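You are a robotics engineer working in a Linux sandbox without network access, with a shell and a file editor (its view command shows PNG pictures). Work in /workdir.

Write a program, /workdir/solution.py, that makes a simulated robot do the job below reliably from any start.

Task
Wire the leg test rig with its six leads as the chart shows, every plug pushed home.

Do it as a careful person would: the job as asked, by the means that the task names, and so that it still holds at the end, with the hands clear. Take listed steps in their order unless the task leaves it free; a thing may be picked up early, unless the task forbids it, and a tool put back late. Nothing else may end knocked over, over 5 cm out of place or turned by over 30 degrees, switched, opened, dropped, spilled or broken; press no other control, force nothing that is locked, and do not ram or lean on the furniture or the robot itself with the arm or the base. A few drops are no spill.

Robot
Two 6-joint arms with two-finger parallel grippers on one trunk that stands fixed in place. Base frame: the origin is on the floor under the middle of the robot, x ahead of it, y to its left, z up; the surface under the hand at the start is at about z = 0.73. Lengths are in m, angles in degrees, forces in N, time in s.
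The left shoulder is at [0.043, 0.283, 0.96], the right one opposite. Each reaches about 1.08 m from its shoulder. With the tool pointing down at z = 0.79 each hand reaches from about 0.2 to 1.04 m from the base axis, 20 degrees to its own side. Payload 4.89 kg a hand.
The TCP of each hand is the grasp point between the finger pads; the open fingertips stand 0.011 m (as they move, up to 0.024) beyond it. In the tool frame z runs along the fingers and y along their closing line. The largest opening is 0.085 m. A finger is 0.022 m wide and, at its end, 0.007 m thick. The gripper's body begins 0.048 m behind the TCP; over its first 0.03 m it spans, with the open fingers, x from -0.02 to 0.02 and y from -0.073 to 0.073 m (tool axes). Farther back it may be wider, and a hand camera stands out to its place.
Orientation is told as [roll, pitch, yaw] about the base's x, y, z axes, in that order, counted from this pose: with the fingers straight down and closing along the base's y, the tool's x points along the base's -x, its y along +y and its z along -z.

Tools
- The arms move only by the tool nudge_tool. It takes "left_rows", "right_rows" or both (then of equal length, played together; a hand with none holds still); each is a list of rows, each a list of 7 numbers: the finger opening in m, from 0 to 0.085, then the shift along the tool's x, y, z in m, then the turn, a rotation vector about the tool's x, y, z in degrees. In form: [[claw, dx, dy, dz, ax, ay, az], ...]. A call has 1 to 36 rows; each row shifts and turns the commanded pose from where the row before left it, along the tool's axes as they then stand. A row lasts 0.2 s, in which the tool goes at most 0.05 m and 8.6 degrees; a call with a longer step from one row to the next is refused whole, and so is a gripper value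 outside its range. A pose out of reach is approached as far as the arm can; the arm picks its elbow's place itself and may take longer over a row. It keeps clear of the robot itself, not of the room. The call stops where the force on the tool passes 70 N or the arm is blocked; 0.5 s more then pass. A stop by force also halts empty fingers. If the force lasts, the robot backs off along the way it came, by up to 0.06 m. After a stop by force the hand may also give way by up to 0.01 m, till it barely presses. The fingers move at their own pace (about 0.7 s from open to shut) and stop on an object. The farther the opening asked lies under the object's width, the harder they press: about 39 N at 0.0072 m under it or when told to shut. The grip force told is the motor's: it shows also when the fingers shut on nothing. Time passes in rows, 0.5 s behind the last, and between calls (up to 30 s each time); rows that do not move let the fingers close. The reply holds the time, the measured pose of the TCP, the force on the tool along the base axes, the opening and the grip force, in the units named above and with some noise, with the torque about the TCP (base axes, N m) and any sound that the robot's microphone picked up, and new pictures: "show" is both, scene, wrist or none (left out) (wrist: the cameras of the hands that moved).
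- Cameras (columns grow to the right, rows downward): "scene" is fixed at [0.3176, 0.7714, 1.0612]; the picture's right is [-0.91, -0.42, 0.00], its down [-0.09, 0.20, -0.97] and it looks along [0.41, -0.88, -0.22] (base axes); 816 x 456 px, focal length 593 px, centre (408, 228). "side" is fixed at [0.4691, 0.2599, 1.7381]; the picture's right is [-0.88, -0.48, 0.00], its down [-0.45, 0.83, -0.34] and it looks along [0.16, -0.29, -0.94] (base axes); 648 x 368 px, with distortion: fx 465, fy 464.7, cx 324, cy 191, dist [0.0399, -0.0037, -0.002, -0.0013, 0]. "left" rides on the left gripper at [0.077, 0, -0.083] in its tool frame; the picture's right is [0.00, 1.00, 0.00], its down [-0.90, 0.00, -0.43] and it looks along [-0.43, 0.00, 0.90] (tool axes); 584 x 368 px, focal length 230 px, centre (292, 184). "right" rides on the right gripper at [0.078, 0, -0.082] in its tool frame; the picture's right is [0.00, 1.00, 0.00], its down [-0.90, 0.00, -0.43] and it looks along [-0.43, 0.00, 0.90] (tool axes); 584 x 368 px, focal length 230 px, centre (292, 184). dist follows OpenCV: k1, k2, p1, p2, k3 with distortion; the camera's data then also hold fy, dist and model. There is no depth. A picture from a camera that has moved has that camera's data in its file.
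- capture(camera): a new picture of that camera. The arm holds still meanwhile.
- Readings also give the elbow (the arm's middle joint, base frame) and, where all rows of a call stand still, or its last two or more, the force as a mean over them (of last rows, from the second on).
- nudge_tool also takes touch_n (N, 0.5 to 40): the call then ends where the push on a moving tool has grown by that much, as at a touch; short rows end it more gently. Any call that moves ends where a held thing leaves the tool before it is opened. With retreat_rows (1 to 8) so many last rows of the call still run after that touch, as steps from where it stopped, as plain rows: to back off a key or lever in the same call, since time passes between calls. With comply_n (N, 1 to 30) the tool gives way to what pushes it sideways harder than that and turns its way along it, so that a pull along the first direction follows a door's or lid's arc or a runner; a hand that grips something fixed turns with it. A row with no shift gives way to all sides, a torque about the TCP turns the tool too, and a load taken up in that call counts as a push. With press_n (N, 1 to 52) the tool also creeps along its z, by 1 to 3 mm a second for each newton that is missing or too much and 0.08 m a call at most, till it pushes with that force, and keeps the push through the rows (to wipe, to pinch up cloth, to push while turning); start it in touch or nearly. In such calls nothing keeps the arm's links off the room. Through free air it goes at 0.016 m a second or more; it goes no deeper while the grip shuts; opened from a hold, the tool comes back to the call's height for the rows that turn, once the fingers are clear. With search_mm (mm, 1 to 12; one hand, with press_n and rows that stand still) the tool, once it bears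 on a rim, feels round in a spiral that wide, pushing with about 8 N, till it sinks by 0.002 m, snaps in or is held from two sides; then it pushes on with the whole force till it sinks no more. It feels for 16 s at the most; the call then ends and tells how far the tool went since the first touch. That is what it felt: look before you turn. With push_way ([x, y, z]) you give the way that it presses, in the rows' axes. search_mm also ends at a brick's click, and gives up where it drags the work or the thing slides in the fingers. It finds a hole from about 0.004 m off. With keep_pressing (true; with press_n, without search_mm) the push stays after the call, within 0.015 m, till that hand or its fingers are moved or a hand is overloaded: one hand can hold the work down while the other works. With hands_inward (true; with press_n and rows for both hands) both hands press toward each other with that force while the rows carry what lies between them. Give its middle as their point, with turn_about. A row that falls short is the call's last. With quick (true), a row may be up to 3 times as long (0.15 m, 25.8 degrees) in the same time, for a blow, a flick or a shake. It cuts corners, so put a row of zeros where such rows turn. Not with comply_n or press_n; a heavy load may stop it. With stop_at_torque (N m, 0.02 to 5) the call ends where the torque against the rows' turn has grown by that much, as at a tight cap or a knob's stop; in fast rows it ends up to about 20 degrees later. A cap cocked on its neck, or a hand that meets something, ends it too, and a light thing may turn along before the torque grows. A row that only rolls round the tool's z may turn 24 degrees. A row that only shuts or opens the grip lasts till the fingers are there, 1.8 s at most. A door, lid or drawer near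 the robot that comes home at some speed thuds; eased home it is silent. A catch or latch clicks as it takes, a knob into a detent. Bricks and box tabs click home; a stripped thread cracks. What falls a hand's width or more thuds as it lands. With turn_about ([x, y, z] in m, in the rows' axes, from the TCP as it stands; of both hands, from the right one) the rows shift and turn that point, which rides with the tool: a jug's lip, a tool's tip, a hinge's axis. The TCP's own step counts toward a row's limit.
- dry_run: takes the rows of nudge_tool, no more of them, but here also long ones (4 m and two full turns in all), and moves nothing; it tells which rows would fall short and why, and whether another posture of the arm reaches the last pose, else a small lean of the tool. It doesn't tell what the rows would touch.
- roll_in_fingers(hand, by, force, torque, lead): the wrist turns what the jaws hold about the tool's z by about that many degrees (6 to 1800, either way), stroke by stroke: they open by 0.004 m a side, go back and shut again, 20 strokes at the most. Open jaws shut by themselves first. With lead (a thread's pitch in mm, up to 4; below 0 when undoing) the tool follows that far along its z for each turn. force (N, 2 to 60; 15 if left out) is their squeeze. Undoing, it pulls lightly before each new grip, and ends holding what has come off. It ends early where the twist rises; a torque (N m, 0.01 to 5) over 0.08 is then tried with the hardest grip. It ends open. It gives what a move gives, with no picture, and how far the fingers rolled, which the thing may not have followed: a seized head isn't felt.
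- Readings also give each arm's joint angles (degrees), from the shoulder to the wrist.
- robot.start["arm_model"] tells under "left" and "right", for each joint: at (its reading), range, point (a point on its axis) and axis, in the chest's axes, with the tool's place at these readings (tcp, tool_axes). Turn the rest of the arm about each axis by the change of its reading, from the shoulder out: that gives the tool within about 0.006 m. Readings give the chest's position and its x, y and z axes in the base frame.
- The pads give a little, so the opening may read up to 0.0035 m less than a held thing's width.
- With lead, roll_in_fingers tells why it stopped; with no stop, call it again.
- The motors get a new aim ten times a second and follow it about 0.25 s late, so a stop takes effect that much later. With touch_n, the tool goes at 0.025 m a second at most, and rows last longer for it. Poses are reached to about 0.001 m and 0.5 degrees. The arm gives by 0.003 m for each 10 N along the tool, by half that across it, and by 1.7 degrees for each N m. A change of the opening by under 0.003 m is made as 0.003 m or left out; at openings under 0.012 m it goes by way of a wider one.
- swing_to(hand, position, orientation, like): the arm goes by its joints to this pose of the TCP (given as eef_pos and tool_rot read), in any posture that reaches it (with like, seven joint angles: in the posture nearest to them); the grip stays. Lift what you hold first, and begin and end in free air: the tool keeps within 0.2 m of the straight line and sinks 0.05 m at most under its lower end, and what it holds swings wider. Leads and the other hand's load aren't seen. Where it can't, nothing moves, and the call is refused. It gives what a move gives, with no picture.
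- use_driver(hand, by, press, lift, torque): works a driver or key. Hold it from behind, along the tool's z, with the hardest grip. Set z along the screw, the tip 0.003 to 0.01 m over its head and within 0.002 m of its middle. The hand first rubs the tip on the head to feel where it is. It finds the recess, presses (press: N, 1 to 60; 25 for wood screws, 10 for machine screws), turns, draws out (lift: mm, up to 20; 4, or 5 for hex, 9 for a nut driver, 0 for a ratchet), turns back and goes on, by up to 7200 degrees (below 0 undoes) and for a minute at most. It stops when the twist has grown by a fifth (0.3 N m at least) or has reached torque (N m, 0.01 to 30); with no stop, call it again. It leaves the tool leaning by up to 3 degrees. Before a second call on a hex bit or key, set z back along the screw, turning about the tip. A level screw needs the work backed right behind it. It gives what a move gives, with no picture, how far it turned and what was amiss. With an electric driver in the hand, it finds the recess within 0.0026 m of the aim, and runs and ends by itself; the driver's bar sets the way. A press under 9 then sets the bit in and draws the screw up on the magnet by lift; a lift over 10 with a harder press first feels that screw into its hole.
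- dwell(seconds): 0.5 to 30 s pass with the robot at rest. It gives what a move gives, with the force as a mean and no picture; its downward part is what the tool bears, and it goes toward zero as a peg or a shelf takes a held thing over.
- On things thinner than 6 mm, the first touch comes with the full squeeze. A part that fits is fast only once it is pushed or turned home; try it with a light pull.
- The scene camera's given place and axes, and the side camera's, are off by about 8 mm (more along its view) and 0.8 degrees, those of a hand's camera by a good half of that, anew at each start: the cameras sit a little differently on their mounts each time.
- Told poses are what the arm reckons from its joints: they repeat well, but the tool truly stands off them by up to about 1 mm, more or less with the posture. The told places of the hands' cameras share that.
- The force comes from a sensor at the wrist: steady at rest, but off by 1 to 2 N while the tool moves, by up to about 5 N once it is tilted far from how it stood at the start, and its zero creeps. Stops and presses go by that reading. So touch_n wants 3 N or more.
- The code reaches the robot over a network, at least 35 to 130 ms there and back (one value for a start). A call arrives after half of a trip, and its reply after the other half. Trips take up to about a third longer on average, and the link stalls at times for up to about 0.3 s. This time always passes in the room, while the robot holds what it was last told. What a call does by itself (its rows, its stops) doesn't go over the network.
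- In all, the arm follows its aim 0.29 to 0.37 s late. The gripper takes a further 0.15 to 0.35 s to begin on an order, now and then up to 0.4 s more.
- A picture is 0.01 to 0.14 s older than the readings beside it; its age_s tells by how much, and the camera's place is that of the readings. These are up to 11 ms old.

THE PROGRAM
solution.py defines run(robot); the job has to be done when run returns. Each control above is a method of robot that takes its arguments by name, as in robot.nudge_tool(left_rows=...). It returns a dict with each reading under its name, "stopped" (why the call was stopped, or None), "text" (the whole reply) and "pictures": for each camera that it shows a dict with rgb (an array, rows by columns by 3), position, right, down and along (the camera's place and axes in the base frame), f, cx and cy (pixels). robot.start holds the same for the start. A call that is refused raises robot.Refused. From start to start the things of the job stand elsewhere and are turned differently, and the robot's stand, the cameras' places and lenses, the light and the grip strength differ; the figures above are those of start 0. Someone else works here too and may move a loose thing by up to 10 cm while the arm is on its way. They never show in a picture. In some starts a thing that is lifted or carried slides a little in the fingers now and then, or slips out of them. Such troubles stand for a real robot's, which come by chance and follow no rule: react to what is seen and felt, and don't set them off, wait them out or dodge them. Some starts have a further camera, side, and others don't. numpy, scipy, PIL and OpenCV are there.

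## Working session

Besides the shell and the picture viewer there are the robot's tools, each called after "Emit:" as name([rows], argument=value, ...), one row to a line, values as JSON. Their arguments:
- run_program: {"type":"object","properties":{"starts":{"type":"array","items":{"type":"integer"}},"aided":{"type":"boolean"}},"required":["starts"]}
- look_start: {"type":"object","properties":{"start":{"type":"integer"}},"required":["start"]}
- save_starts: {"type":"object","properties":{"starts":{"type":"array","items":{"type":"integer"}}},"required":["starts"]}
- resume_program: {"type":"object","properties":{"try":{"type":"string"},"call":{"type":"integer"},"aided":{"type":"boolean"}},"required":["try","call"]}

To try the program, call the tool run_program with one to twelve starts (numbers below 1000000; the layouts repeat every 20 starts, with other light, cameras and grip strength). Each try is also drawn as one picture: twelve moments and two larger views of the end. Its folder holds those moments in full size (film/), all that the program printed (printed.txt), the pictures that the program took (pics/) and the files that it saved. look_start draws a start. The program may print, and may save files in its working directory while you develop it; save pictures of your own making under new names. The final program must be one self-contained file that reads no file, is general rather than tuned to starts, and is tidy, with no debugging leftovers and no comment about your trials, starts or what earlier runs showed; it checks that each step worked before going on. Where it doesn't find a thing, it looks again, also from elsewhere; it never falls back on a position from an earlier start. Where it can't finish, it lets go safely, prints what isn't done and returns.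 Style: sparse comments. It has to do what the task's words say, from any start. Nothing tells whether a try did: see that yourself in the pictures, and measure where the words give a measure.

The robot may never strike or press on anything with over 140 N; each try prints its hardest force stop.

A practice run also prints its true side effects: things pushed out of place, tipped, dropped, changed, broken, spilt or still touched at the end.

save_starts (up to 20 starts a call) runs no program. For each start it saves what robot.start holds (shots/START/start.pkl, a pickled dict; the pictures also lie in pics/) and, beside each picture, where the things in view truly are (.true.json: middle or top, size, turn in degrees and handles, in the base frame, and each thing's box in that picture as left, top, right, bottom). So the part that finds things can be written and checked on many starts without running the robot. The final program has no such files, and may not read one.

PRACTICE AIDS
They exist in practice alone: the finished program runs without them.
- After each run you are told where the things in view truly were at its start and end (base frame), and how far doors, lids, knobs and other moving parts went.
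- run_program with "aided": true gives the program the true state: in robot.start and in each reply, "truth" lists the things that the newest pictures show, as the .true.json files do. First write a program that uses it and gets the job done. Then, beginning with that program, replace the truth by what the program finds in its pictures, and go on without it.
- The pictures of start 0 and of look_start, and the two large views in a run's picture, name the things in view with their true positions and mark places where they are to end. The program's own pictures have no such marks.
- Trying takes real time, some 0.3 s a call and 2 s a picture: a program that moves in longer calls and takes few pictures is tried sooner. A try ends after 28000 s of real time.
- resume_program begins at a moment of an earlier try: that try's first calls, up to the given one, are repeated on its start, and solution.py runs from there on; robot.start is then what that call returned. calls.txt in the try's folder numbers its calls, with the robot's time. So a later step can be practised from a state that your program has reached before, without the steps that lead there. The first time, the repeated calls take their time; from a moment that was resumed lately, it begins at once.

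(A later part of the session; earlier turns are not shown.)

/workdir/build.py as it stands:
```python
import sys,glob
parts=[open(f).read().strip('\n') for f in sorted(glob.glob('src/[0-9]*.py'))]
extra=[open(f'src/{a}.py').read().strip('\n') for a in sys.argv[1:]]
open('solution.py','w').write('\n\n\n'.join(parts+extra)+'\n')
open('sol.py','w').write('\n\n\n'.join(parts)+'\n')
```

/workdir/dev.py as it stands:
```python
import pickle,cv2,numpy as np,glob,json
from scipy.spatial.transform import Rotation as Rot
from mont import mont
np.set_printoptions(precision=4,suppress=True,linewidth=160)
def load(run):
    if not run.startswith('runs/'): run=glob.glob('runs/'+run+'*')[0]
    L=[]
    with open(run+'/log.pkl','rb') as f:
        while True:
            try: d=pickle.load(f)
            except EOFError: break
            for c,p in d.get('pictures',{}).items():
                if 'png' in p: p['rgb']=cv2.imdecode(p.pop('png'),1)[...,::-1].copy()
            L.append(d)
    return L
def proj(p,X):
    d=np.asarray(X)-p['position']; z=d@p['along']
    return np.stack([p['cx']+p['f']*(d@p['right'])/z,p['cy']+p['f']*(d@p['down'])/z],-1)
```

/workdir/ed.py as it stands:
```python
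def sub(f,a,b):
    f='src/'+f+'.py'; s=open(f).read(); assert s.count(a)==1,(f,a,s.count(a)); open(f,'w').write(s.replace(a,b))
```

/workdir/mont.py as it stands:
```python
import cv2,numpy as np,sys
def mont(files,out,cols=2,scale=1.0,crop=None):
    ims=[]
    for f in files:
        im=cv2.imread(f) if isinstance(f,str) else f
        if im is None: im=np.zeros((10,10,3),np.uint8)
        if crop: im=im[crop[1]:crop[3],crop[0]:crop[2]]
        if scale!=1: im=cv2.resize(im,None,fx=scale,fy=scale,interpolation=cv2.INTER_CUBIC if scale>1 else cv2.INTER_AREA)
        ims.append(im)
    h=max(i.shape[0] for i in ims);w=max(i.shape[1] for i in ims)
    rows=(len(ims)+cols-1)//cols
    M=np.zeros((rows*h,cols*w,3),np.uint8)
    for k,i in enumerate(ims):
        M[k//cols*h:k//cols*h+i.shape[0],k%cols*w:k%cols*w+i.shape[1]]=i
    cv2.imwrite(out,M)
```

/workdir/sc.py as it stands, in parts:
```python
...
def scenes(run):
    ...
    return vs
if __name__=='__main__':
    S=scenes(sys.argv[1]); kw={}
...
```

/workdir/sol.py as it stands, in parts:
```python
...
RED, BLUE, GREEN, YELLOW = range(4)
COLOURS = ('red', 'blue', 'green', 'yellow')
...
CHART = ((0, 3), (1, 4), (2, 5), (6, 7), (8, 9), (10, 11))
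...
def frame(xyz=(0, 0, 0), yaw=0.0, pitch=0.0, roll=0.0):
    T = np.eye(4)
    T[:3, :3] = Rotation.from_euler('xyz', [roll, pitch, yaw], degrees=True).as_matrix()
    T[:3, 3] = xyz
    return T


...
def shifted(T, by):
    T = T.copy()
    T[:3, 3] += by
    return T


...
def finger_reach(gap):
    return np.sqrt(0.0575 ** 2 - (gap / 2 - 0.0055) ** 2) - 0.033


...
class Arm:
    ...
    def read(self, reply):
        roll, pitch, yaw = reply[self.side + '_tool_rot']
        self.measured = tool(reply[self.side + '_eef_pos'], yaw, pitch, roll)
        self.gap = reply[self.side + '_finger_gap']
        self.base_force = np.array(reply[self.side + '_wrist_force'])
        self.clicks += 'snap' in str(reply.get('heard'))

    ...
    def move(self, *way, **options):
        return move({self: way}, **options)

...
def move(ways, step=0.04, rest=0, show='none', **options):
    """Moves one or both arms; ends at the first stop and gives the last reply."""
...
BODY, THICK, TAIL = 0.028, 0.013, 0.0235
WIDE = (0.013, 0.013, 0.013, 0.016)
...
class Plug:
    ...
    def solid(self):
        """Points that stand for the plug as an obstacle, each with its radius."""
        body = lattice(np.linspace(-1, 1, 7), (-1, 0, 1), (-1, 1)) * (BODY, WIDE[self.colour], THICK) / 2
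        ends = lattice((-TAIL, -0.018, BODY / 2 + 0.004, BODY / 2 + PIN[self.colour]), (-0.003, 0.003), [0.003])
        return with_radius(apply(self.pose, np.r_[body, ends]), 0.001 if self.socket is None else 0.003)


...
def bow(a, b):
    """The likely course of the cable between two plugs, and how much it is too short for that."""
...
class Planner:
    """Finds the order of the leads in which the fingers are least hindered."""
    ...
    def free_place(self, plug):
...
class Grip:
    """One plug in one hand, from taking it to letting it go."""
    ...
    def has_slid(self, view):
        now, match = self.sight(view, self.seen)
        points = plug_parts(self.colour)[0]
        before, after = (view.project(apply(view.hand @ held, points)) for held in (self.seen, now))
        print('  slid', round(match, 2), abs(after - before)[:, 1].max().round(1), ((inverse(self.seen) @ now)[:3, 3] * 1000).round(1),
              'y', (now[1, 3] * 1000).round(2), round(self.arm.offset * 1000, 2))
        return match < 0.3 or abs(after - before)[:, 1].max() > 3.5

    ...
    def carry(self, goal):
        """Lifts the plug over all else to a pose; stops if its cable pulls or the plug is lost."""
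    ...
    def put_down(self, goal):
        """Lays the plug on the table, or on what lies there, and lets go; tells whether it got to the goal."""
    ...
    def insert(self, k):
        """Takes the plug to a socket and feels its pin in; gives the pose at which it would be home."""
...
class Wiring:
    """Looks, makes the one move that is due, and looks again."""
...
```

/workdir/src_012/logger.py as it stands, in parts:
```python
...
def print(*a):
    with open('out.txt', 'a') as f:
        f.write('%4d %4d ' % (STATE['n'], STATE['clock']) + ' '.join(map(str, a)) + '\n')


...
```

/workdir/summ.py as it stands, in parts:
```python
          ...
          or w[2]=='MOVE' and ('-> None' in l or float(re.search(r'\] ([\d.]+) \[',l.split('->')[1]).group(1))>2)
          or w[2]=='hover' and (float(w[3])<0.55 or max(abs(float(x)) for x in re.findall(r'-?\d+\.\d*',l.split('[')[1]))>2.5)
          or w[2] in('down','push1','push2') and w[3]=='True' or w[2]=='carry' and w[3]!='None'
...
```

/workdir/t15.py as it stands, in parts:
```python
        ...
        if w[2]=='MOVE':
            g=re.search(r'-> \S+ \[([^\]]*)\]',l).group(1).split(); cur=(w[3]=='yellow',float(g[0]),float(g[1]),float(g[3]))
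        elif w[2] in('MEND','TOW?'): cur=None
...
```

View /workdir/v/a.png

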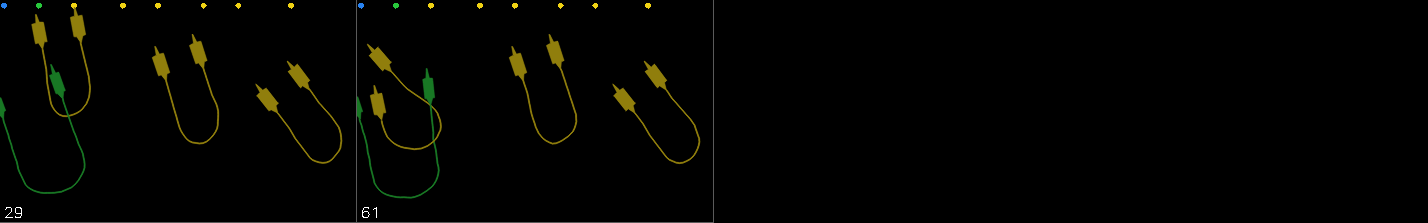

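```bash
cd /workdir && cat > /tmp/e.py <<'E'
from ed import sub
sub('60_plan', """                cost += bow(moved, plug.mate)[1] / (0.04 if plug.mate.socket is None else 0.002)
""", """                cost += bow(moved, plug.mate)[1] / (0.04 if plug.mate.socket is None else 0.002)
                cost += np.interp(side * (moved.place - plug.mate.place)[1], (0.01, 0.05), (4, 0))
""")
sub('60_plan', """        tree = cKDTree(solid[:, :2])
""", """        tree = cKDTree(solid[:, :2])
        side = 1 if any(plug is lead[0] for lead in self.leads) else -1
""")
sub('60_plan', """near other leads or arches to come, or with a taut cable.""", """near other leads or arches to come, taut, or across its mate.""")
sub('70_hand', """        return abs(self.arm.gap - WIDE[self.colour]) < 0.0013
""", """        return THICK - 0.0013 < self.arm.gap < np.hypot(WIDE[self.colour], THICK)

    @property
    def square(self):
        return -0.0013 < self.arm.gap - WIDE[self.colour] < 0.0008
""")
sub('70_hand', """            if match < 0.55 * self.plug.match or norm""", """            if match < 0.25 or norm""")
sub('70_hand', """    def put_down(self, goal):
        \"\"\"Lays the plug on the table, or on what lies there, and lets go; tells whether it got to the goal.\"\"\"
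        arrived = self.holding and self.carry(shifted(goal, (0, 0, 0.02)))
        if self.holding:
            here = self.arm.aimed
            lowest = 0.0015 + finger_reach(THICK) * -here[2, 2] + 0.011 * abs(here[2, 0])
""", """    def put_down(self, goal, lean=1):
        \"\"\"Lays the plug flat on the table, or on what lies there, and lets go; tells whether it got to the goal.\"\"\"
        if self.arm.gap < WIDE[self.colour] - 0.0013:
            goal, self.opening = shifted(goal, (0, 0, 0.01)) @ frame(roll=58 * lean), 0.021
        arrived = self.holding and self.carry(shifted(goal, (0, 0, 0.02)))
        if self.holding:
            here = self.arm.aimed
            lowest = 0.0015 + abs(here[2, :3]) @ (0.011, self.opening / 2 + 0.0075, finger_reach(THICK))
""")
sub('70_hand', """        if not self.holding or self.has_slid(view)""", """        if not self.square or self.has_slid(view)""")
sub('70_hand', """            if not self.holding:
                return None
            if not reply""", """            if not self.square:
                return None
            if not reply""")
sub('80_run', """            home = None if k is None else hold.insert(k)
""", """            home = hold.insert(k) if k is not None and hold.square else None
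""")
sub('80_run', """            if hold.put_down(planner.free_place(plug)) and k is None:""", """            if hold.put_down(planner.free_place(plug), lean=(-1) ** (len(self.failures) // 2)) and k is None:""")
E
PYTHONPATH=. python3 /tmp/e.py; grep -n "holding" src/*.py
```

```text
src/70_hand.py:54:    def holding(self):
src/70_hand.py:84:            if self.holding:
src/70_hand.py:140:        return not reply['stopped'] and self.holding
src/70_hand.py:146:        arrived = self.holding and self.carry(shifted(goal, (0, 0, 0.02)))
src/70_hand.py:147:        if self.holding:
```

```bash
cd /workdir && cat > /tmp/e.py <<'E'
from ed import sub
sub('70_hand', """    @property
    def holding(self):
        return THICK - 0.0013 < self.arm.gap < np.hypot(WIDE[self.colour], THICK)

    @property
    def square(self):
        return -0.0013 < self.arm.gap - WIDE[self.colour] < 0.0008
""", """    @property
    def square(self):
        return -0.0013 < self.arm.gap - WIDE[self.colour] < 0.0008

    @property
    def holding(self):
        # A bus plug may also be held on its side or across its edges.
        return self.square or self.colour == YELLOW and THICK - 0.0013 < self.arm.gap < np.hypot(WIDE[YELLOW], THICK)
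""")
sub('70_hand', "def put_down(self, goal, lean=1):", "def put_down(self, goal):")
sub('70_hand', "frame(roll=58 * lean), 0.021", "frame(roll=next(self.arm.leans)), 0.021")
sub('80_run', ", lean=(-1) ** (len(self.failures) // 2))", ")")
sub('30_arm', """        self.read(robot.start)
""", """        self.leans = itertools.cycle((58, -58))
        self.read(robot.start)
""")
E
PYTHONPATH=. python3 /tmp/e.py
cat > src/faults2.py <<'E'
import random
FAULT = dict(left=2, rng=None)
_insert = Grip.insert


def faulty_insert(self, k):
    if FAULT['rng'] is None:
        FAULT['rng'] = random.Random(int(np.sum(self.arm.robot.start['pictures']['left']['rgb'].astype(np.int64))))
    rng = FAULT['rng']
    if self.colour != YELLOW or FAULT['left'] <= 0 or rng.random() < 0.4:
        return _insert(self, k)
    FAULT['left'] -= 1
    r = rng.choice([-65, 65])
    place = self.plug.place.copy()
    place[0] = min(place[0], -0.07)
    self.opening = 0.024
    self.put_down(frame((*place[:2], 0.018), roll=r))
    print('  FAULT roll', r)
    self.arm.claw = 0
    self.arm.move()
    return None


Grip.insert = faulty_insert
_work = Wiring.work
CHART_ALL = CHART
_rest = Planner.next_move


def yellow_only(self):
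    self.leads = [l for l in self.leads if l[0].colour == YELLOW] + [l for l in self.leads if l[0].colour != YELLOW]
    if all(p.socket is not None for p in self.plugs if p.colour == YELLOW):
        return None, None
    pf = self.pairs_for
    self.pairs_for = lambda lead: pf(lead) if lead[0].colour == YELLOW else []
    return _rest(self)


Planner.next_move = yellow_only
E
python3 build.py logger faults2 && python3 -c "import solution"
```

```text
(no output)
```

Emit:
run_program(starts=[60,63,65,68,71,72], aided=true)

```text
start 60: the program ran to its end; ended at 519 s after 203 calls; force stops 0; side effects: none; picture: runs/014_start60/film.png
truly, at the start (base frame, m): power lead middle [0.664, 0.24, 0.733]; power plug middle [0.724, 0.331, 0.736], turned -62.0 degrees; power plug middle [0.773, 0.239, 0.736], turned -62.0 degrees; sensor lead middle [0.575, 0.101, 0.733]; sensor plug middle [0.682, 0.104, 0.736], turned -113.0 degrees; sensor plug middle [0.647, 0.021, 0.737], turned -113.0 degrees; sensor lead middle [0.685, 0.018, 0.733]; sensor plug middle [0.785, 0.066, 0.736], turned -93.0 degrees; sensor plug middle [0.781, -0.023, 0.736], turned -93.0 degrees; bus lead middle [0.585, -0.13, 0.733]; bus plug middle [0.652, -0.078, 0.736], turned -71.0 degrees; bus plug middle [0.67, -0.131, 0.736], turned -71.0 degrees; bus lead middle [0.687, -0.157, 0.733]; bus plug middle [0.775, -0.143, 0.736], turned -122.0 degrees; bus plug middle [0.746, -0.191, 0.736], turned -122.0 degrees; bus lead middle [0.641, -0.338, 0.733]
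truly, at the end (base frame, m): power lead middle [0.664, 0.24, 0.733]; power plug middle [0.724, 0.331, 0.736], turned -62.0 degrees; power plug middle [0.773, 0.239, 0.736], turned -62.0 degrees; sensor lead middle [0.575, 0.101, 0.733]; sensor plug middle [0.682, 0.104, 0.736], turned -113.0 degrees; sensor plug middle [0.647, 0.021, 0.737], turned -113.0 degrees; sensor lead middle [0.685, 0.019, 0.733]; sensor plug middle [0.785, 0.066, 0.736], turned -93.0 degrees; sensor plug middle [0.781, -0.023, 0.736], turned -96.0 degrees; bus lead middle [0.718, -0.09, 0.764]; bus plug middle [0.798, -0.055, 0.772], turned -90.0 degrees; bus plug middle [0.798, -0.125, 0.772], turned -90.0 degrees; bus lead middle [0.729, -0.235, 0.765]; bus plug middle [0.798, -0.175, 0.772], turned -90.0 degrees; bus plug middle [0.798, -0.24, 0.772], turned -90.0 degrees; bus lead middle [0.72, -0.322, 0.76]

start 63: the program ran to its end; ended at 424 s after 165 calls; force stops 0; side effects: none; picture: runs/014_start63/film.png
truly, at the start (base frame, m): power lead middle [0.68, 0.38, 0.733]; power plug middle [0.788, 0.368, 0.736], turned -125.0 degrees; power plug middle [0.728, 0.282, 0.736], turned -125.0 degrees; sensor lead middle [0.676, 0.186, 0.733]; sensor plug middle [0.769, 0.239, 0.736], turned -85.0 degrees; sensor plug middle [0.777, 0.149, 0.736], turned -85.0 degrees; sensor lead middle [0.587, 0.018, 0.733]; sensor plug middle [0.675, 0.08, 0.736], turned -80.0 degrees; sensor plug middle [0.69, -0.009, 0.736], turned -80.0 degrees; bus lead middle [0.699, -0.133, 0.733]; bus plug middle [0.772, -0.09, 0.736], turned -79.0 degrees; bus plug middle [0.783, -0.145, 0.736], turned -79.0 degrees; bus lead middle [0.569, -0.196, 0.733]; bus plug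 middle [0.652, -0.178, 0.736], turned -97.0 degrees; bus plug middle [0.646, -0.234, 0.736], turned -97.0 degrees; bus lead middle [0.703, -0.32, 0.733]
truly, at the end (base frame, m): power lead middle [0.68, 0.38, 0.733]; power plug middle [0.788, 0.368, 0.736], turned -125.0 degrees; power plug middle [0.728, 0.282, 0.736], turned -125.0 degrees; sensor lead middle [0.676, 0.186, 0.733]; sensor plug middle [0.769, 0.239, 0.736], turned -85.0 degrees; sensor plug middle [0.777, 0.149, 0.736], turned -85.0 degrees; sensor lead middle [0.587, 0.018, 0.733]; sensor plug middle [0.675, 0.08, 0.736], turned -80.0 degrees; sensor plug middle [0.69, -0.009, 0.736], turned -80.0 degrees; bus lead middle [0.718, -0.09, 0.765]; bus plug middle [0.798, -0.055, 0.772], turned -90.0 degrees; bus plug middle [0.798, -0.125, 0.772], turned -90.0 degrees; bus lead middle [0.718, -0.207, 0.765]; bus plug middle [0.798, -0.175, 0.772], turned -90.0 degrees; bus plug middle [0.798, -0.24, 0.772], turned -90.0 degrees; bus lead middle [0.718, -0.327, 0.765]

start 65: the program ran to its end; ended at 469 s after 188 calls; force stops 0; side effects: none; picture: runs/014_start65/film.png
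truly, at the start (base frame, m): power lead middle [0.601, 0.327, 0.733]; power plug middle [0.703, 0.364, 0.736], turned -99.0 degrees; power plug middle [0.687, 0.261, 0.736], turned -99.0 degrees; sensor lead middle [0.555, 0.17, 0.733]; sensor plug middle [0.659, 0.196, 0.736], turned -102.0 degrees; sensor plug middle [0.642, 0.105, 0.737], turned -102.0 degrees; sensor lead middle [0.675, 0.109, 0.733]; sensor plug middle [0.754, 0.18, 0.736], turned -73.0 degrees; sensor plug middle [0.781, 0.094, 0.736], turned -73.0 degrees; bus lead middle [0.613, 0.041, 0.733]; bus plug middle [0.698, 0.036, 0.736], turned -111.0 degrees; bus plug middle [0.677, -0.016, 0.736], turned -113.0 degrees; bus lead middle [0.621, -0.119, 0.733]; bus plug middle [0.7, -0.088, 0.736], turned -88.0 degrees; bus plug middle [0.703, -0.144, 0.736], turned -88.0 degrees; bus lead middle [0.622, -0.227, 0.733]
truly, at the end (base frame, m): power lead middle [0.601, 0.327, 0.733]; power plug middle [0.703, 0.364, 0.736], turned -99.0 degrees; power plug middle [0.687, 0.261, 0.736], turned -99.0 degrees; sensor lead middle [0.555, 0.17, 0.733]; sensor plug middle [0.659, 0.196, 0.736], turned -102.0 degrees; sensor plug middle [0.642, 0.105, 0.737], turned -102.0 degrees; sensor lead middle [0.675, 0.109, 0.733]; sensor plug middle [0.754, 0.18, 0.736], turned -73.0 degrees; sensor plug middle [0.781, 0.094, 0.736], turned -73.0 degrees; bus lead middle [0.718, 0.01, 0.764]; bus plug middle [0.798, 0.045, 0.772], turned -90.0 degrees; bus plug middle [0.798, -0.025, 0.772], turned -90.0 degrees; bus lead middle [0.718, -0.107, 0.764]; bus plug middle [0.798, -0.075, 0.772], turned -90.0 degrees; bus plug middle [0.798, -0.14, 0.772], turned -90.0 degrees; bus lead middle [0.72, -0.226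, 0.758]

start 68: the program ran to its end; ended at 422 s after 167 calls; force stops 0; side effects: none; picture: runs/014_start68/film.png
truly, at the start (base frame, m): power lead middle [0.552, 0.303, 0.733]; power plug middle [0.626, 0.383, 0.736], turned -71.0 degrees; power plug middle [0.66, 0.285, 0.736], turned -71.0 degrees; sensor lead middle [0.543, 0.068, 0.733]; sensor plug middle [0.639, 0.115, 0.736], turned -89.0 degrees; sensor plug middle [0.641, 0.025, 0.736], turned -89.0 degrees; sensor lead middle [0.486, 0.045, 0.734]; sensor plug middle [0.587, 0.079, 0.737], turned -96.0 degrees; sensor plug middle [0.577, -0.011, 0.736], turned -97.0 degrees; bus lead middle [0.571, -0.074, 0.733]; bus plug middle [0.655, -0.086, 0.736], turned -117.0 degrees; bus plug middle [0.629, -0.136, 0.736], turned -117.0 degrees; bus lead middle [0.507, -0.186, 0.733]; bus plug middle [0.592, -0.193, 0.736], turned -113.0 degrees; bus plug middle [0.569, -0.244, 0.736], turned -113.0 degrees; bus lead middle [0.536, -0.303, 0.733]
truly, at the end (base frame, m): power lead middle [0.552, 0.303, 0.733]; power plug middle [0.626, 0.383, 0.736], turned -71.0 degrees; power plug middle [0.66, 0.285, 0.736], turned -71.0 degrees; sensor lead middle [0.543, 0.07, 0.733]; sensor plug middle [0.639, 0.115, 0.736], turned -89.0 degrees; sensor plug middle [0.641, 0.04, 0.736], turned -82.0 degrees; sensor lead middle [0.486, 0.045, 0.734]; sensor plug middle [0.587, 0.079, 0.737], turned -96.0 degrees; sensor plug middle [0.577, -0.011, 0.736], turned -97.0 degrees; bus lead middle [0.618, -0.09, 0.764]; bus plug middle [0.698, -0.055, 0.772], turned -90.0 degrees; bus plug middle [0.698, -0.125, 0.772], turned -90.0 degrees; bus lead middle [0.618, -0.208, 0.763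]; bus plug middle [0.698, -0.175, 0.772], turned -90.0 degrees; bus plug middle [0.698, -0.24, 0.772], turned -90.0 degrees; bus lead middle [0.619, -0.327, 0.764]

start 71: the program ran to its end; ended at 422 s after 165 calls; force stops 0; side effects: none; picture: runs/014_start71/film.png
truly, at the start (base frame, m): power lead middle [0.515, 0.329, 0.733]; power plug middle [0.615, 0.373, 0.736], turned -95.0 degrees; power plug middle [0.606, 0.269, 0.736], turned -95.0 degrees; sensor lead middle [0.507, 0.131, 0.734]; sensor plug middle [0.599, 0.185, 0.736], turned -85.0 degrees; sensor plug middle [0.608, 0.096, 0.737], turned -85.0 degrees; sensor lead middle [0.58, 0.098, 0.733]; sensor plug middle [0.678, 0.139, 0.736], turned -92.0 degrees; sensor plug middle [0.675, 0.049, 0.736], turned -92.0 degrees; bus lead middle [0.493, -0.102, 0.733]; bus plug middle [0.573, -0.073, 0.736], turned -89.0 degrees; bus plug middle [0.574, -0.129, 0.736], turned -89.0 degrees; bus lead middle [0.6, -0.189, 0.733]; bus plug middle [0.677, -0.151, 0.736], turned -83.0 degrees; bus plug middle [0.684, -0.206, 0.736], turned -83.0 degrees; bus lead middle [0.508, -0.292, 0.733]
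truly, at the end (base frame, m): power lead middle [0.515, 0.329, 0.733]; power plug middle [0.615, 0.373, 0.736], turned -95.0 degrees; power plug middle [0.606, 0.269, 0.736], turned -95.0 degrees; sensor lead middle [0.507, 0.131, 0.734]; sensor plug middle [0.599, 0.185, 0.736], turned -85.0 degrees; sensor plug middle [0.608, 0.096, 0.737], turned -85.0 degrees; sensor lead middle [0.58, 0.098, 0.733]; sensor plug middle [0.678, 0.139, 0.736], turned -92.0 degrees; sensor plug middle [0.675, 0.049, 0.736], turned -92.0 degrees; bus lead middle [0.618, -0.09, 0.763]; bus plug middle [0.698, -0.055, 0.772], turned -90.0 degrees; bus plug middle [0.698, -0.125, 0.772], turned -90.0 degrees; bus lead middle [0.619, -0.208, 0.761]; bus plug middle [0.698, -0.175, 0.772], turned -90.0 degrees; bus plug middle [0.698, -0.24, 0.771], turned -90.0 degrees; bus lead middle [0.619, -0.327, 0.764]

start 72: the program ran to its end; ended at 489 s after 198 calls; force stops 0; side effects: none; picture: runs/014_start72/film.png
truly, at the start (base frame, m): power lead middle [0.466, 0.315, 0.733]; power plug middle [0.566, 0.358, 0.736], turned -95.0 degrees; power plug middle [0.557, 0.254, 0.736], turned -95.0 degrees; sensor lead middle [0.577, 0.178, 0.733]; sensor plug middle [0.68, 0.208, 0.736], turned -99.0 degrees; sensor plug middle [0.666, 0.119, 0.736], turned -99.0 degrees; sensor lead middle [0.495, -0.019, 0.733]; sensor plug middle [0.572, 0.055, 0.736], turned -71.0 degrees; sensor plug middle [0.601, -0.03, 0.737], turned -71.0 degrees; bus lead middle [0.598, -0.046, 0.733]; bus plug middle [0.673, -0.005, 0.736], turned -80.0 degrees; bus plug middle [0.682, -0.06, 0.736], turned -80.0 degrees; bus lead middle [0.559, -0.229, 0.733]; bus plug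 middle [0.628, -0.178, 0.736], turned -72.0 degrees; bus plug middle [0.645, -0.232, 0.736], turned -72.0 degrees; bus lead middle [0.53, -0.4, 0.733]
truly, at the end (base frame, m): power lead middle [0.466, 0.315, 0.733]; power plug middle [0.566, 0.358, 0.736], turned -95.0 degrees; power plug middle [0.557, 0.254, 0.736], turned -95.0 degrees; sensor lead middle [0.577, 0.178, 0.733]; sensor plug middle [0.68, 0.208, 0.736], turned -99.0 degrees; sensor plug middle [0.666, 0.119, 0.736], turned -99.0 degrees; sensor lead middle [0.5, -0.023, 0.734]; sensor plug middle [0.572, 0.056, 0.736], turned -75.0 degrees; sensor plug middle [0.614, -0.074, 0.737], turned -97.0 degrees; bus lead middle [0.622, -0.089, 0.754]; bus plug middle [0.698, -0.055, 0.772], turned -90.0 degrees; bus plug middle [0.698, -0.125, 0.772], turned -90.0 degrees; bus lead middle [0.618, -0.207, 0.763]; bus plug middle [0.698, -0.175, 0.771], turned -90.0 degrees; bus plug middle [0.698, -0.24, 0.772], turned -90.0 degrees; bus lead middle [0.619, -0.327, 0.764]
```

```bash
cd /workdir && for d in runs/014*; do echo == $d; grep -E "MOVE|MEND|FAULT|UNSURE|gap|HEARD|True|click|stopped|Trace" $d/out.txt | sed -E 's/ +/ /g; s/\[-?[0-9]+\. -0.00.*//' | awk '{ $2=""; printf "%s;", $0 } /click/ {print ""}' | cut -c1-700; done
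```

```text
== runs/014_start60
14  MOVE yellow [-0.086 -0.651 0.006] -28 -> 10;19  gap 0.016 [ 0.2 -0.2 0.4];27  click 1;
33  MOVE yellow [-0.104 -0.699 0.008] -63 -> 11;38  gap 0.016 [-0.1 0.2 0.6];42  FAULT roll 65;51  MOVE yellow [-0.083 -0.687 0.01 ] -38 -> 11;56  gap 0.0173 [0.1 0.3 0.7];66  MOVE yellow [-0.097 -0.705 0.01 ] -38 -> 11;71  gap 0.0173 [0.1 0.4 0.7];81  MOVE yellow [-0.097 -0.714 0.009] -38 -> 11;86  gap 0.0163 [0.4 0.7 1.2];90  FAULT roll -65;99  MOVE yellow [-0.09 -0.655 0.007] -5 -> 11;104  gap 0.016 [0.2 0.6 0.3];112  click 1;
118  MOVE yellow [-0.066 -0.49 0.006] -31 -> 9;123  gap 0.016 [0.1 0.6 0.6];131  click 1;
137  MOVE yellow [-0.051 -0.468 0.007] 17 -> 8;142  gap 0.016 [ 0.4 0.4 -0.4];150  click 1;
155  UNSURE [2, 2, 2, 6] [-1, -1, -1, -1, -3, -3, -7, -7, -3, -3, -1, -1];164  MOVE yellow [-0.141 -0.433 0.006] 20 -> 7;169  gap 0.016 [ 0.5 0.8 -0.5];177  click 1;
183  MOVE yellow [-0.119 -0.345 0.008] 52 -> 6;188  gap 0.016 [ 0.9 0.6 -0.4];193  push1 True [5.8 0.1 0.1] [-0.6 0.8 -0.6];197  click 1;
== runs/014_start63
14  MOVE yellow [-0.04 -0.391 0.006] 11 -> 6;19  gap 0.0159 [-0.2 0.2 -0.2];23  FAULT roll 65;32  MOVE yellow [-0.068 -0.375 0.007] 16 -> 6;37  gap 0.0159 [-0.1 -0.1 -0.3];45  click 1;
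51  MOVE yellow [-0.043 -0.431 0.006] -20 -> 7;56  gap 0.0159 [-0.3 0.3 -0.1];64  click 1;
70  MOVE yellow [-0.026 -0.639 0.006] 8 -> 11;75  gap 0.0159 [-0.3 -0.2 0.1];79  FAULT roll 65;88  MOVE yellow [-0.068 -0.628 0.006] 1 -> 11;93  gap 0.0159 [-0.5 -0.5 -0.2];101  click 1;
107  MOVE yellow [-0.053 -0.586 0.006] 29 -> 10;112  gap 0.0159 [-0.1 -0.6 1. ];120  click 1;
126  MOVE yellow [-0.16 -0.478 0.006] -6 -> 8;131  gap 0.0159 [-0.3 -0.1 0. ];139  click 1;
145  MOVE yellow [-0.107 -0.575 0.006] -63 -> 9;150  gap 0.0159 [-0.3 -0.1 0.8];159  click 1;
== runs/014_start65
14  MOVE yellow [-0.112 -0.488 0.007] 2 -> 8;19  gap 0.0161 [0.4 0.4 0.6];23  FAULT roll -65;32  MOVE yellow [-0.114 -0.363 0.007] -22 -> 6;37  gap 0.0161 [-0.2 -0. 1.1];45  click 1;
51  MOVE yellow [-0.091 -0.451 0.006] -53 -> 7;56  gap 0.0161 [-0.2 -0.6 1.1];60  push1 True [10.5 0. -1.3] [-0.6 -1.3 2.6];63  push1 True [12.7 -0.5 1. ] [-1.2 -0.1 -0.3];70  click 1;
76  MOVE yellow [-0.105 -0.625 0.006] -19 -> 10;81  gap 0.0161 [-0.3 0.1 1. ];89  click 1;
95  MOVE yellow [-0.102 -0.688 0.007] -60 -> 11;100  gap 0.0161 [-0.4 -0.3 1.1];104  FAULT roll 65;113  MOVE yellow [-0.081 -0.682 0.009] -38 -> 11;118  gap 0.0161 [-0.4 -0.2 -0.1];128  click 0;
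133  MEND yellow 11 False;139  gap 0.0161 [ 0.2 -1.1 0.9];143  click 1;
149  MOVE yellow [-0.11 -0.509 0.006] -7 -> 8;154  gap 0.0161 [ 0.1 -0.3 0.5];162  click 1;
168  MOVE yellow [-0.069 -0.563 0.007] -39 -> 9;173  gap 0.0161 [-0.3 0.5 0.2];182  click 1;
== runs/014_start68
14  MOVE yellow [-0.057 -0.385 0.006] -27 -> 6;19  gap 0.016 [-0.5 0.6 -0.3];23  FAULT roll -65;32  MOVE yellow [-0.076 -0.394 0.007] -10 -> 6;37  gap 0.016 [-0.6 0.1 0. ];41  FAULT roll -65;50  MOVE yellow [-0.09 -0.605 0.007] -21 -> 10;55  gap 0.016 [-0.6 0.1 0.4];63  click 1;
69  MOVE yellow [-0.079 -0.683 0.007] -46 -> 11;74  gap 0.016 [-0.4 0.4 -0.1];82  click 1;
88  MOVE yellow [-0.082 -0.414 0.006] -14 -> 6;93  gap 0.016 [-2. 1.4 -0.2];102  click 1;
108  MOVE yellow [-0.078 -0.447 0.007] -45 -> 7;113  gap 0.016 [-0.4 0.2 -0.1];121  click 1;
127  MOVE yellow [-0.12 -0.492 0.007] -23 -> 8;132  gap 0.016 [-0.8 0.4 -0.1];141  click 1;
147  MOVE yellow [-0.112 -0.576 0.006] -66 -> 9;152  gap 0.016 [-0.4 -0.4 0.1];161  click 1;
== runs/014_start71
14  MOVE yellow [-0.119 -0.598 0.006] -24 -> 10;19  gap 0.016 [ 0.9 -1.4 0.4];23  FAULT roll -65;32  MOVE yellow [-0.029 -0.507 0.006] 5 -> 9;37  gap 0.016 [ 0.5 -0.5 -1. ];45  click 1;
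51  MOVE yellow [-0.033 -0.455 0.006] 20 -> 8;56  gap 0.016 [ 0.4 -0.5 0.5];60  FAULT roll 65;69  MOVE yellow [-0.055 -0.427 0.006] 39 -> 8;74  gap 0.016 [ 0.6 -0.2 -0.7];82  click 1;
88  MOVE yellow [-0.139 -0.373 0.006] 2 -> 6;93  gap 0.016 [ 1.3 -1.1 -0.5];101  click 1;
107  MOVE yellow [-0.091 -0.452 0.007] -54 -> 7;112  gap 0.016 [-0.2 -1.2 0.4];121  click 1;
127  MOVE yellow [-0.127 -0.623 0.006] -22 -> 10;132  gap 0.016 [ 1.9 -1.1 0.3];140  click 1;
146  MOVE yellow [-0.094 -0.687 0.006] -55 -> 11;151  gap 0.016 [ 0.1 -1.8 0.3];159  click 1;
== runs/014_start72
14  MOVE yellow [-0.084 -0.48 0.006] 18 -> 8;19  gap 0.016 [-0.7 0.5 1.1];23  push1 True [11.4 -0.2 0.4] [-1.6 0.6 -0.2];26  push1 True [11.9 -0.4 -0.9] [-1.3 0.9 -0.5];29  push1 True [11.4 -0.1 0.6] [-1.4 0.6 -0.6];32  push1 True [12.1 0.5 -0.2] [-1.1 0.5 -0.3];35  push1 True [9.9 0.5 2.1] [-2.4 1.5 -6.4];46  MOVE yellow [-0.03 -0.361 0.006] 11 -> 7;51  gap 0.016 [-0.5 0.4 0.1];55  FAULT roll -65;64  MOVE yellow [-0.134 -0.632 0.007] 37 -> 10;69  gap 0.016 [-0.8 0.5 0.1];73  FAULT roll -65;82  MOVE yellow [-0.146 -0.524 0.006] 13 -> 9;87  gap 0.016 [-0.8 0.6 0.4];95  click 1;
101  MOVE yellow [-0.106 -0.44 0.006] 63 -> 8;106  gap 0.016 [-0.5 1. 0.3];110  push1 True [5.8 0.1 0.6] [-1.5 1.1 -0.7];116  click 1;
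122  MOVE yellow [-0.058 -0.383 0.006] -3 -> 7;127  gap 0.016 [-1.1 0.6 0.6];135  click 1;
141  MOVE yellow [-0.049 -0.317 0.006] 28 -> 6;146  gap 0.016 [-0.9 0.2 0.5];154  click 1;
160  MOVE yellow [-0.134 -0.64 0.007] 2 -> 10;165  gap 0.016 [-0.3 0.6 0. ];173  click 1;
179  MOVE yellow [-0.082 -0.684 0.006] -48 -> 11;184  gap 0.016 [-0.6 0.4 0.4];192  click 1;
```

```bash
cd /workdir && awk '$1>=13 && $1<=46' runs/014_start72/out.txt | cut -c1-200; awk '$1>=51 && $1<=70' runs/014_start65/out.txt | cut -c1-200;  awk '$1>=113 && $1<=145' runs/014_start65/out.txt | cut -c1-200; python3 - <<'E'
from dev import *
L=load('014_start72'); L2=load('014_start65')
ims=[]
for LL,n in ((L,19),(L,21),(L,87),(L,89),(L2,56),(L2,58)):
    im=LL[n]['pictures']['right']['rgb'][::-1,::-1,::-1][40:200,212:372]
    im=cv2.resize(im,None,fx=3,fy=3,interpolation=cv2.INTER_CUBIC); cv2.putText(im,str(n),(5,20),0,0.6,(255,255,255),2); ims.append(im)
mont(ims,'v/a.png',3)
E
```

```text
  13   31 scene 12 []
  14   43 MOVE yellow [-0.084 -0.48   0.006] 18 -> 8 [-10.      -0.002    0.016    0.0015   0.    ] 0.0 ['Y8:0.6', 'Y7:2.0', 'Y10:1.1']
  15   45   hover 0.83 [0.3 0.2 0.2]
  17   48   down False [ 0.6  0.1 -0.1] [-0.6  0.6  0.6]
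  19   50   gap 0.016 [-0.7  0.5  1.1]
  19   50   held 0.8 [0.1 0.7 0. ]
  20   57   carry None 0.016 [-0.9  0.6  0. ]
  21   58   slid 0.6 2.7 [-0.2 -0.3 -1.4] y 0.39 0.39
  21   58   hooked 0.0
  21   58   socket 0.76 [ 0.   -0.1  -0.05]
  22   59   ready [ 0.02 -0.47 -0.32] [-1.   0.5 -0.2]
  23   61   push1 True [11.4 -0.2  0.4] [-1.6  0.6 -0.2]
  25   63   ready [ 0.14  0.26 -1.04] [-0.5  0.5 -0.1]
  26   65   push1 True [11.9 -0.4 -0.9] [-1.3  0.9 -0.5]
  28   67   ready [-0.92  0.71  0.2 ] [-0.7  0.8  0. ]
  29   69   push1 True [11.4 -0.1  0.6] [-1.4  0.6 -0.6]
  31   71   ready [-0.56  0.44 -0.84] [-0.9  0.1 -0.1]
  32   73   push1 True [12.1  0.5 -0.2] [-1.1  0.5 -0.3]
  34   75   ready [-0.71 -0.29 -0.6 ] [-0.6  0.6 -0.3]
  35   77   push1 True [9.9 0.5 2.1] [-2.4  1.5 -6.4]
  37   87   carry None 0.016 [-0.8  0.3  0.3]
  45  102 scene 12 []
  46  113 MOVE yellow [-0.03  -0.361  0.006] 11 -> 7 [-10.      -0.002    0.016    0.0015   0.    ] 0.0 ['Y7:2.0', 'Y10:1.1', 'Y9:1.2']
  51  134 MOVE yellow [-0.091 -0.451  0.006] -53 -> 7 [-10.      -0.002    0.016    0.0015   0.    ] 0.3 ['Y7:0.6', 'Y8:0.9', 'Y10:0.8']
  52  137   hover 0.82 [ 0.3 -0.5  0. ]
  54  140   down False [ 0.3 -0.3 -0.7] [ 0.3 -0.3  0.6]
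  56  143   gap 0.0161 [-0.2 -0.6  1.1]
  56  143   held 0.68 [ 0.4 -0.6 -0. ]
  57  149   carry None 0.0161 [-0.1  0.2 -0.1]
  58  150   slid 0.87 1.9 [ 0.3  0.7 -1.5] y 0.25 0.12
  58  150   hooked 0.0
  58  150   socket 0.9 [0.   0.09 0.04]
  59  151   ready [ 0.6  -0.07  0.83] [-0.8 -0.7  0.1]
  60  153   push1 True [10.5  0.  -1.3] [-0.6 -1.3  2.6]
  62  155   ready [ 0.46 -0.08  1.89] [ 0.1 -0.4  0.1]
  63  157   push1 True [12.7 -0.5  1. ] [-1.2 -0.1 -0.3]
  65  159   ready [-0.35  0.32  0.19] [ 0.1  0.2 -0.2]
  66  162   push1 False [ 5.2 -0.5 -1.3] [-8.4  0.9  2.9]
  67  164   push2 False snap [-0.5 -0.7 -1.4] [-13.8  -0.2   4.4]
  70  168   click 1
 113  286 MOVE yellow [-0.081 -0.682  0.009] -38 -> 11 [-10.      -0.002    0.016    0.0015   0.    ] 0.2 ['Y11:0.4', 'Y8:0.9']
 114  289   hover 0.32 [ 1.3 -1.4 -2.1]
 116  292   down False [-0.2 -0.7 -0.3] [ 0.2  0.  -0.4]
 118  294   gap 0.0161 [-0.4 -0.2 -0.1]
 118  294   held 0.75 [ 0.5 -0.4  0. ]
 119  300   carry None 0.0161 [0.3 0.  0.9]
 120  301   slid 0.79 0.3 [ 0.4  0.8 -0.3] y 0.54 0.13
 120  301   hooked 0.0
 120  301   socket 0.89 [0.   0.03 0.5 ]
 121  302   ready [ 0.36 -0.22 -0.2 ] [-0.5 -0.2  0. ]
 122  305   push1 False [4.7 0.1 0.8] [-5.7 -0.5 -0.7]
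 123  307   push2 False None [ 3.  -0.2  0.7] [-21.2  -1.6   2.4]
 124  309   push2 False None [ 2.6 -0.2  0.6] [-26.   -1.5   3.2]
 125  310   push2 False None [1.3 0.2 0.6] [-32.2  -2.8   3.4]
 128  314   click 0
 133  326 scene 12 [(6, 0.1), (7, 0.0), (10, -0.1), (11, -4.2)]
 133  326 MEND yellow 11 False [-10.      -0.002    0.016    0.0015   0.    ] 0.0
 137  342   down False [ 0.2 -0.1  0. ] [ 0.1 -0.5  0.8]
 139  344   gap 0.0161 [ 0.2 -1.1  0.9]
 139  344   held 0.82 [ 0.2  0.1 -0. ]
 140  347   push2 False snap [-1.   0.  -0.2] [-9.7 -1.1  1.5]
 143  351   click 1
```

View /workdir/v/a.png

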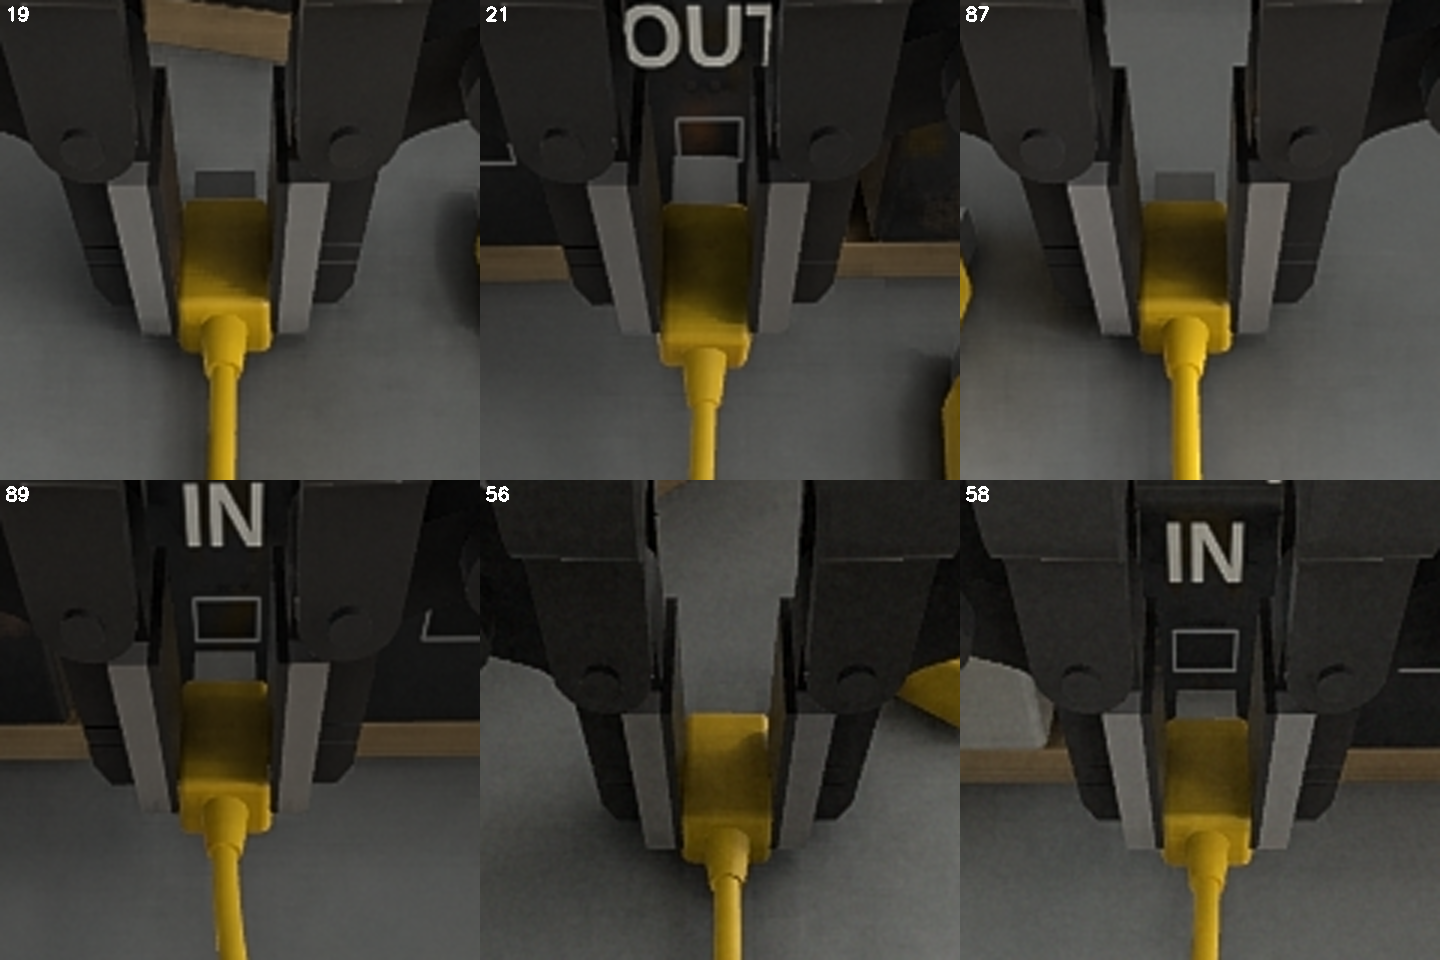

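```bash
cd /workdir && cat > t17.py <<'E'
# collect (grasp view, pre-insertion view) pairs
from sc import *
import re,pickle
from multiprocessing import Pool
def one(d):
    L=load(d.split('/')[1]); S=scenes(d); out=[]; cur=None
    for l in open(d+'/out.txt'):
        w=l.split()
        if len(w)<3: continue
        if w[2]=='MOVE':
            g=re.search(r'-> \S+ \[([^\]]*)\]',l).group(1).split()
            cur=dict(run=d,colour=COLOURS.index(w[3]),grip=[float(x) for x in g],push=[],push2=[],fault=False,cal=S[0]['cal'])
        elif w[2]=='MEND': cur=None
        elif cur is None: continue
        elif w[2]=='FAULT': cur['fault']=True
        elif w[2]=='held': cur['n0']=int(w[0])
        elif w[2]=='slid':
            cur['n1']=int(w[0]); cur['slid']=float(w[4]); side='right' if cur['colour']==3 else 'left'
            cur['r']=[L[cur['n0']],L[cur['n1']]]; cur['start']={k:v for k,v in L[0].items() if k!='pictures'}; out.append(cur)
        elif w[2]=='push1': cur['push'].append((w[3]=='True',[float(x) for x in re.findall(r'-?\d+\.\d*',l.split('[',1)[1])]))
        elif w[2]=='push2': cur['push2'].append(l.strip())
    return out
if __name__=='__main__':
    with Pool(6) as p: R=sum(p.map(one,sorted(glob.glob('runs/01[0-4]*'))),[])
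    pickle.dump(R,open('/tmp/pairs.pkl','wb')); print(len(R))
E
nproc; python3 t17.py; cat dev.py ds.py | head -70
```

```text
2
503
import pickle,cv2,numpy as np,glob,json
from scipy.spatial.transform import Rotation as Rot
from mont import mont
np.set_printoptions(precision=4,suppress=True,linewidth=160)
def load(run):
    if not run.startswith('runs/'): run=glob.glob('runs/'+run+'*')[0]
    L=[]
    with open(run+'/log.pkl','rb') as f:
        while True:
            try: d=pickle.load(f)
            except EOFError: break
            for c,p in d.get('pictures',{}).items():
                if 'png' in p: p['rgb']=cv2.imdecode(p.pop('png'),1)[...,::-1].copy()
            L.append(d)
    return L
def proj(p,X):
    d=np.asarray(X)-p['position']; z=d@p['along']
    return np.stack([p['cx']+p['f']*(d@p['right'])/z,p['cy']+p['f']*(d@p['down'])/z],-1)
from dev import *
import sol, importlib
from sol import *
RUNS={int(r.split('start')[1]):r for r in glob.glob('runs/00[678]_start*')}
class FakeRobot:
    def __init__(s,start): s.start=start
def dataset(n,which=range(-4,0)):
    L=load(RUNS[n]); cal=pickle.load(open(RUNS[n]+'/cal.pkl','rb'))
    arms={s:Arm(FakeRobot(L[0]),s) for s in ('left','right')}
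    for s,a in arms.items(): a.rig,a.mount=cal[s]
    views=[]
    for i in which:
        for s,a in arms.items():
            if s in L[i]['pictures']:
                a.read(L[i]); views.append(View(a,L[i]['pictures'][s]))
    truth={}
    for d in L:
        for t in d.get('truth',[]): truth[t['name']]=t
    return arms,views,truth,L
```

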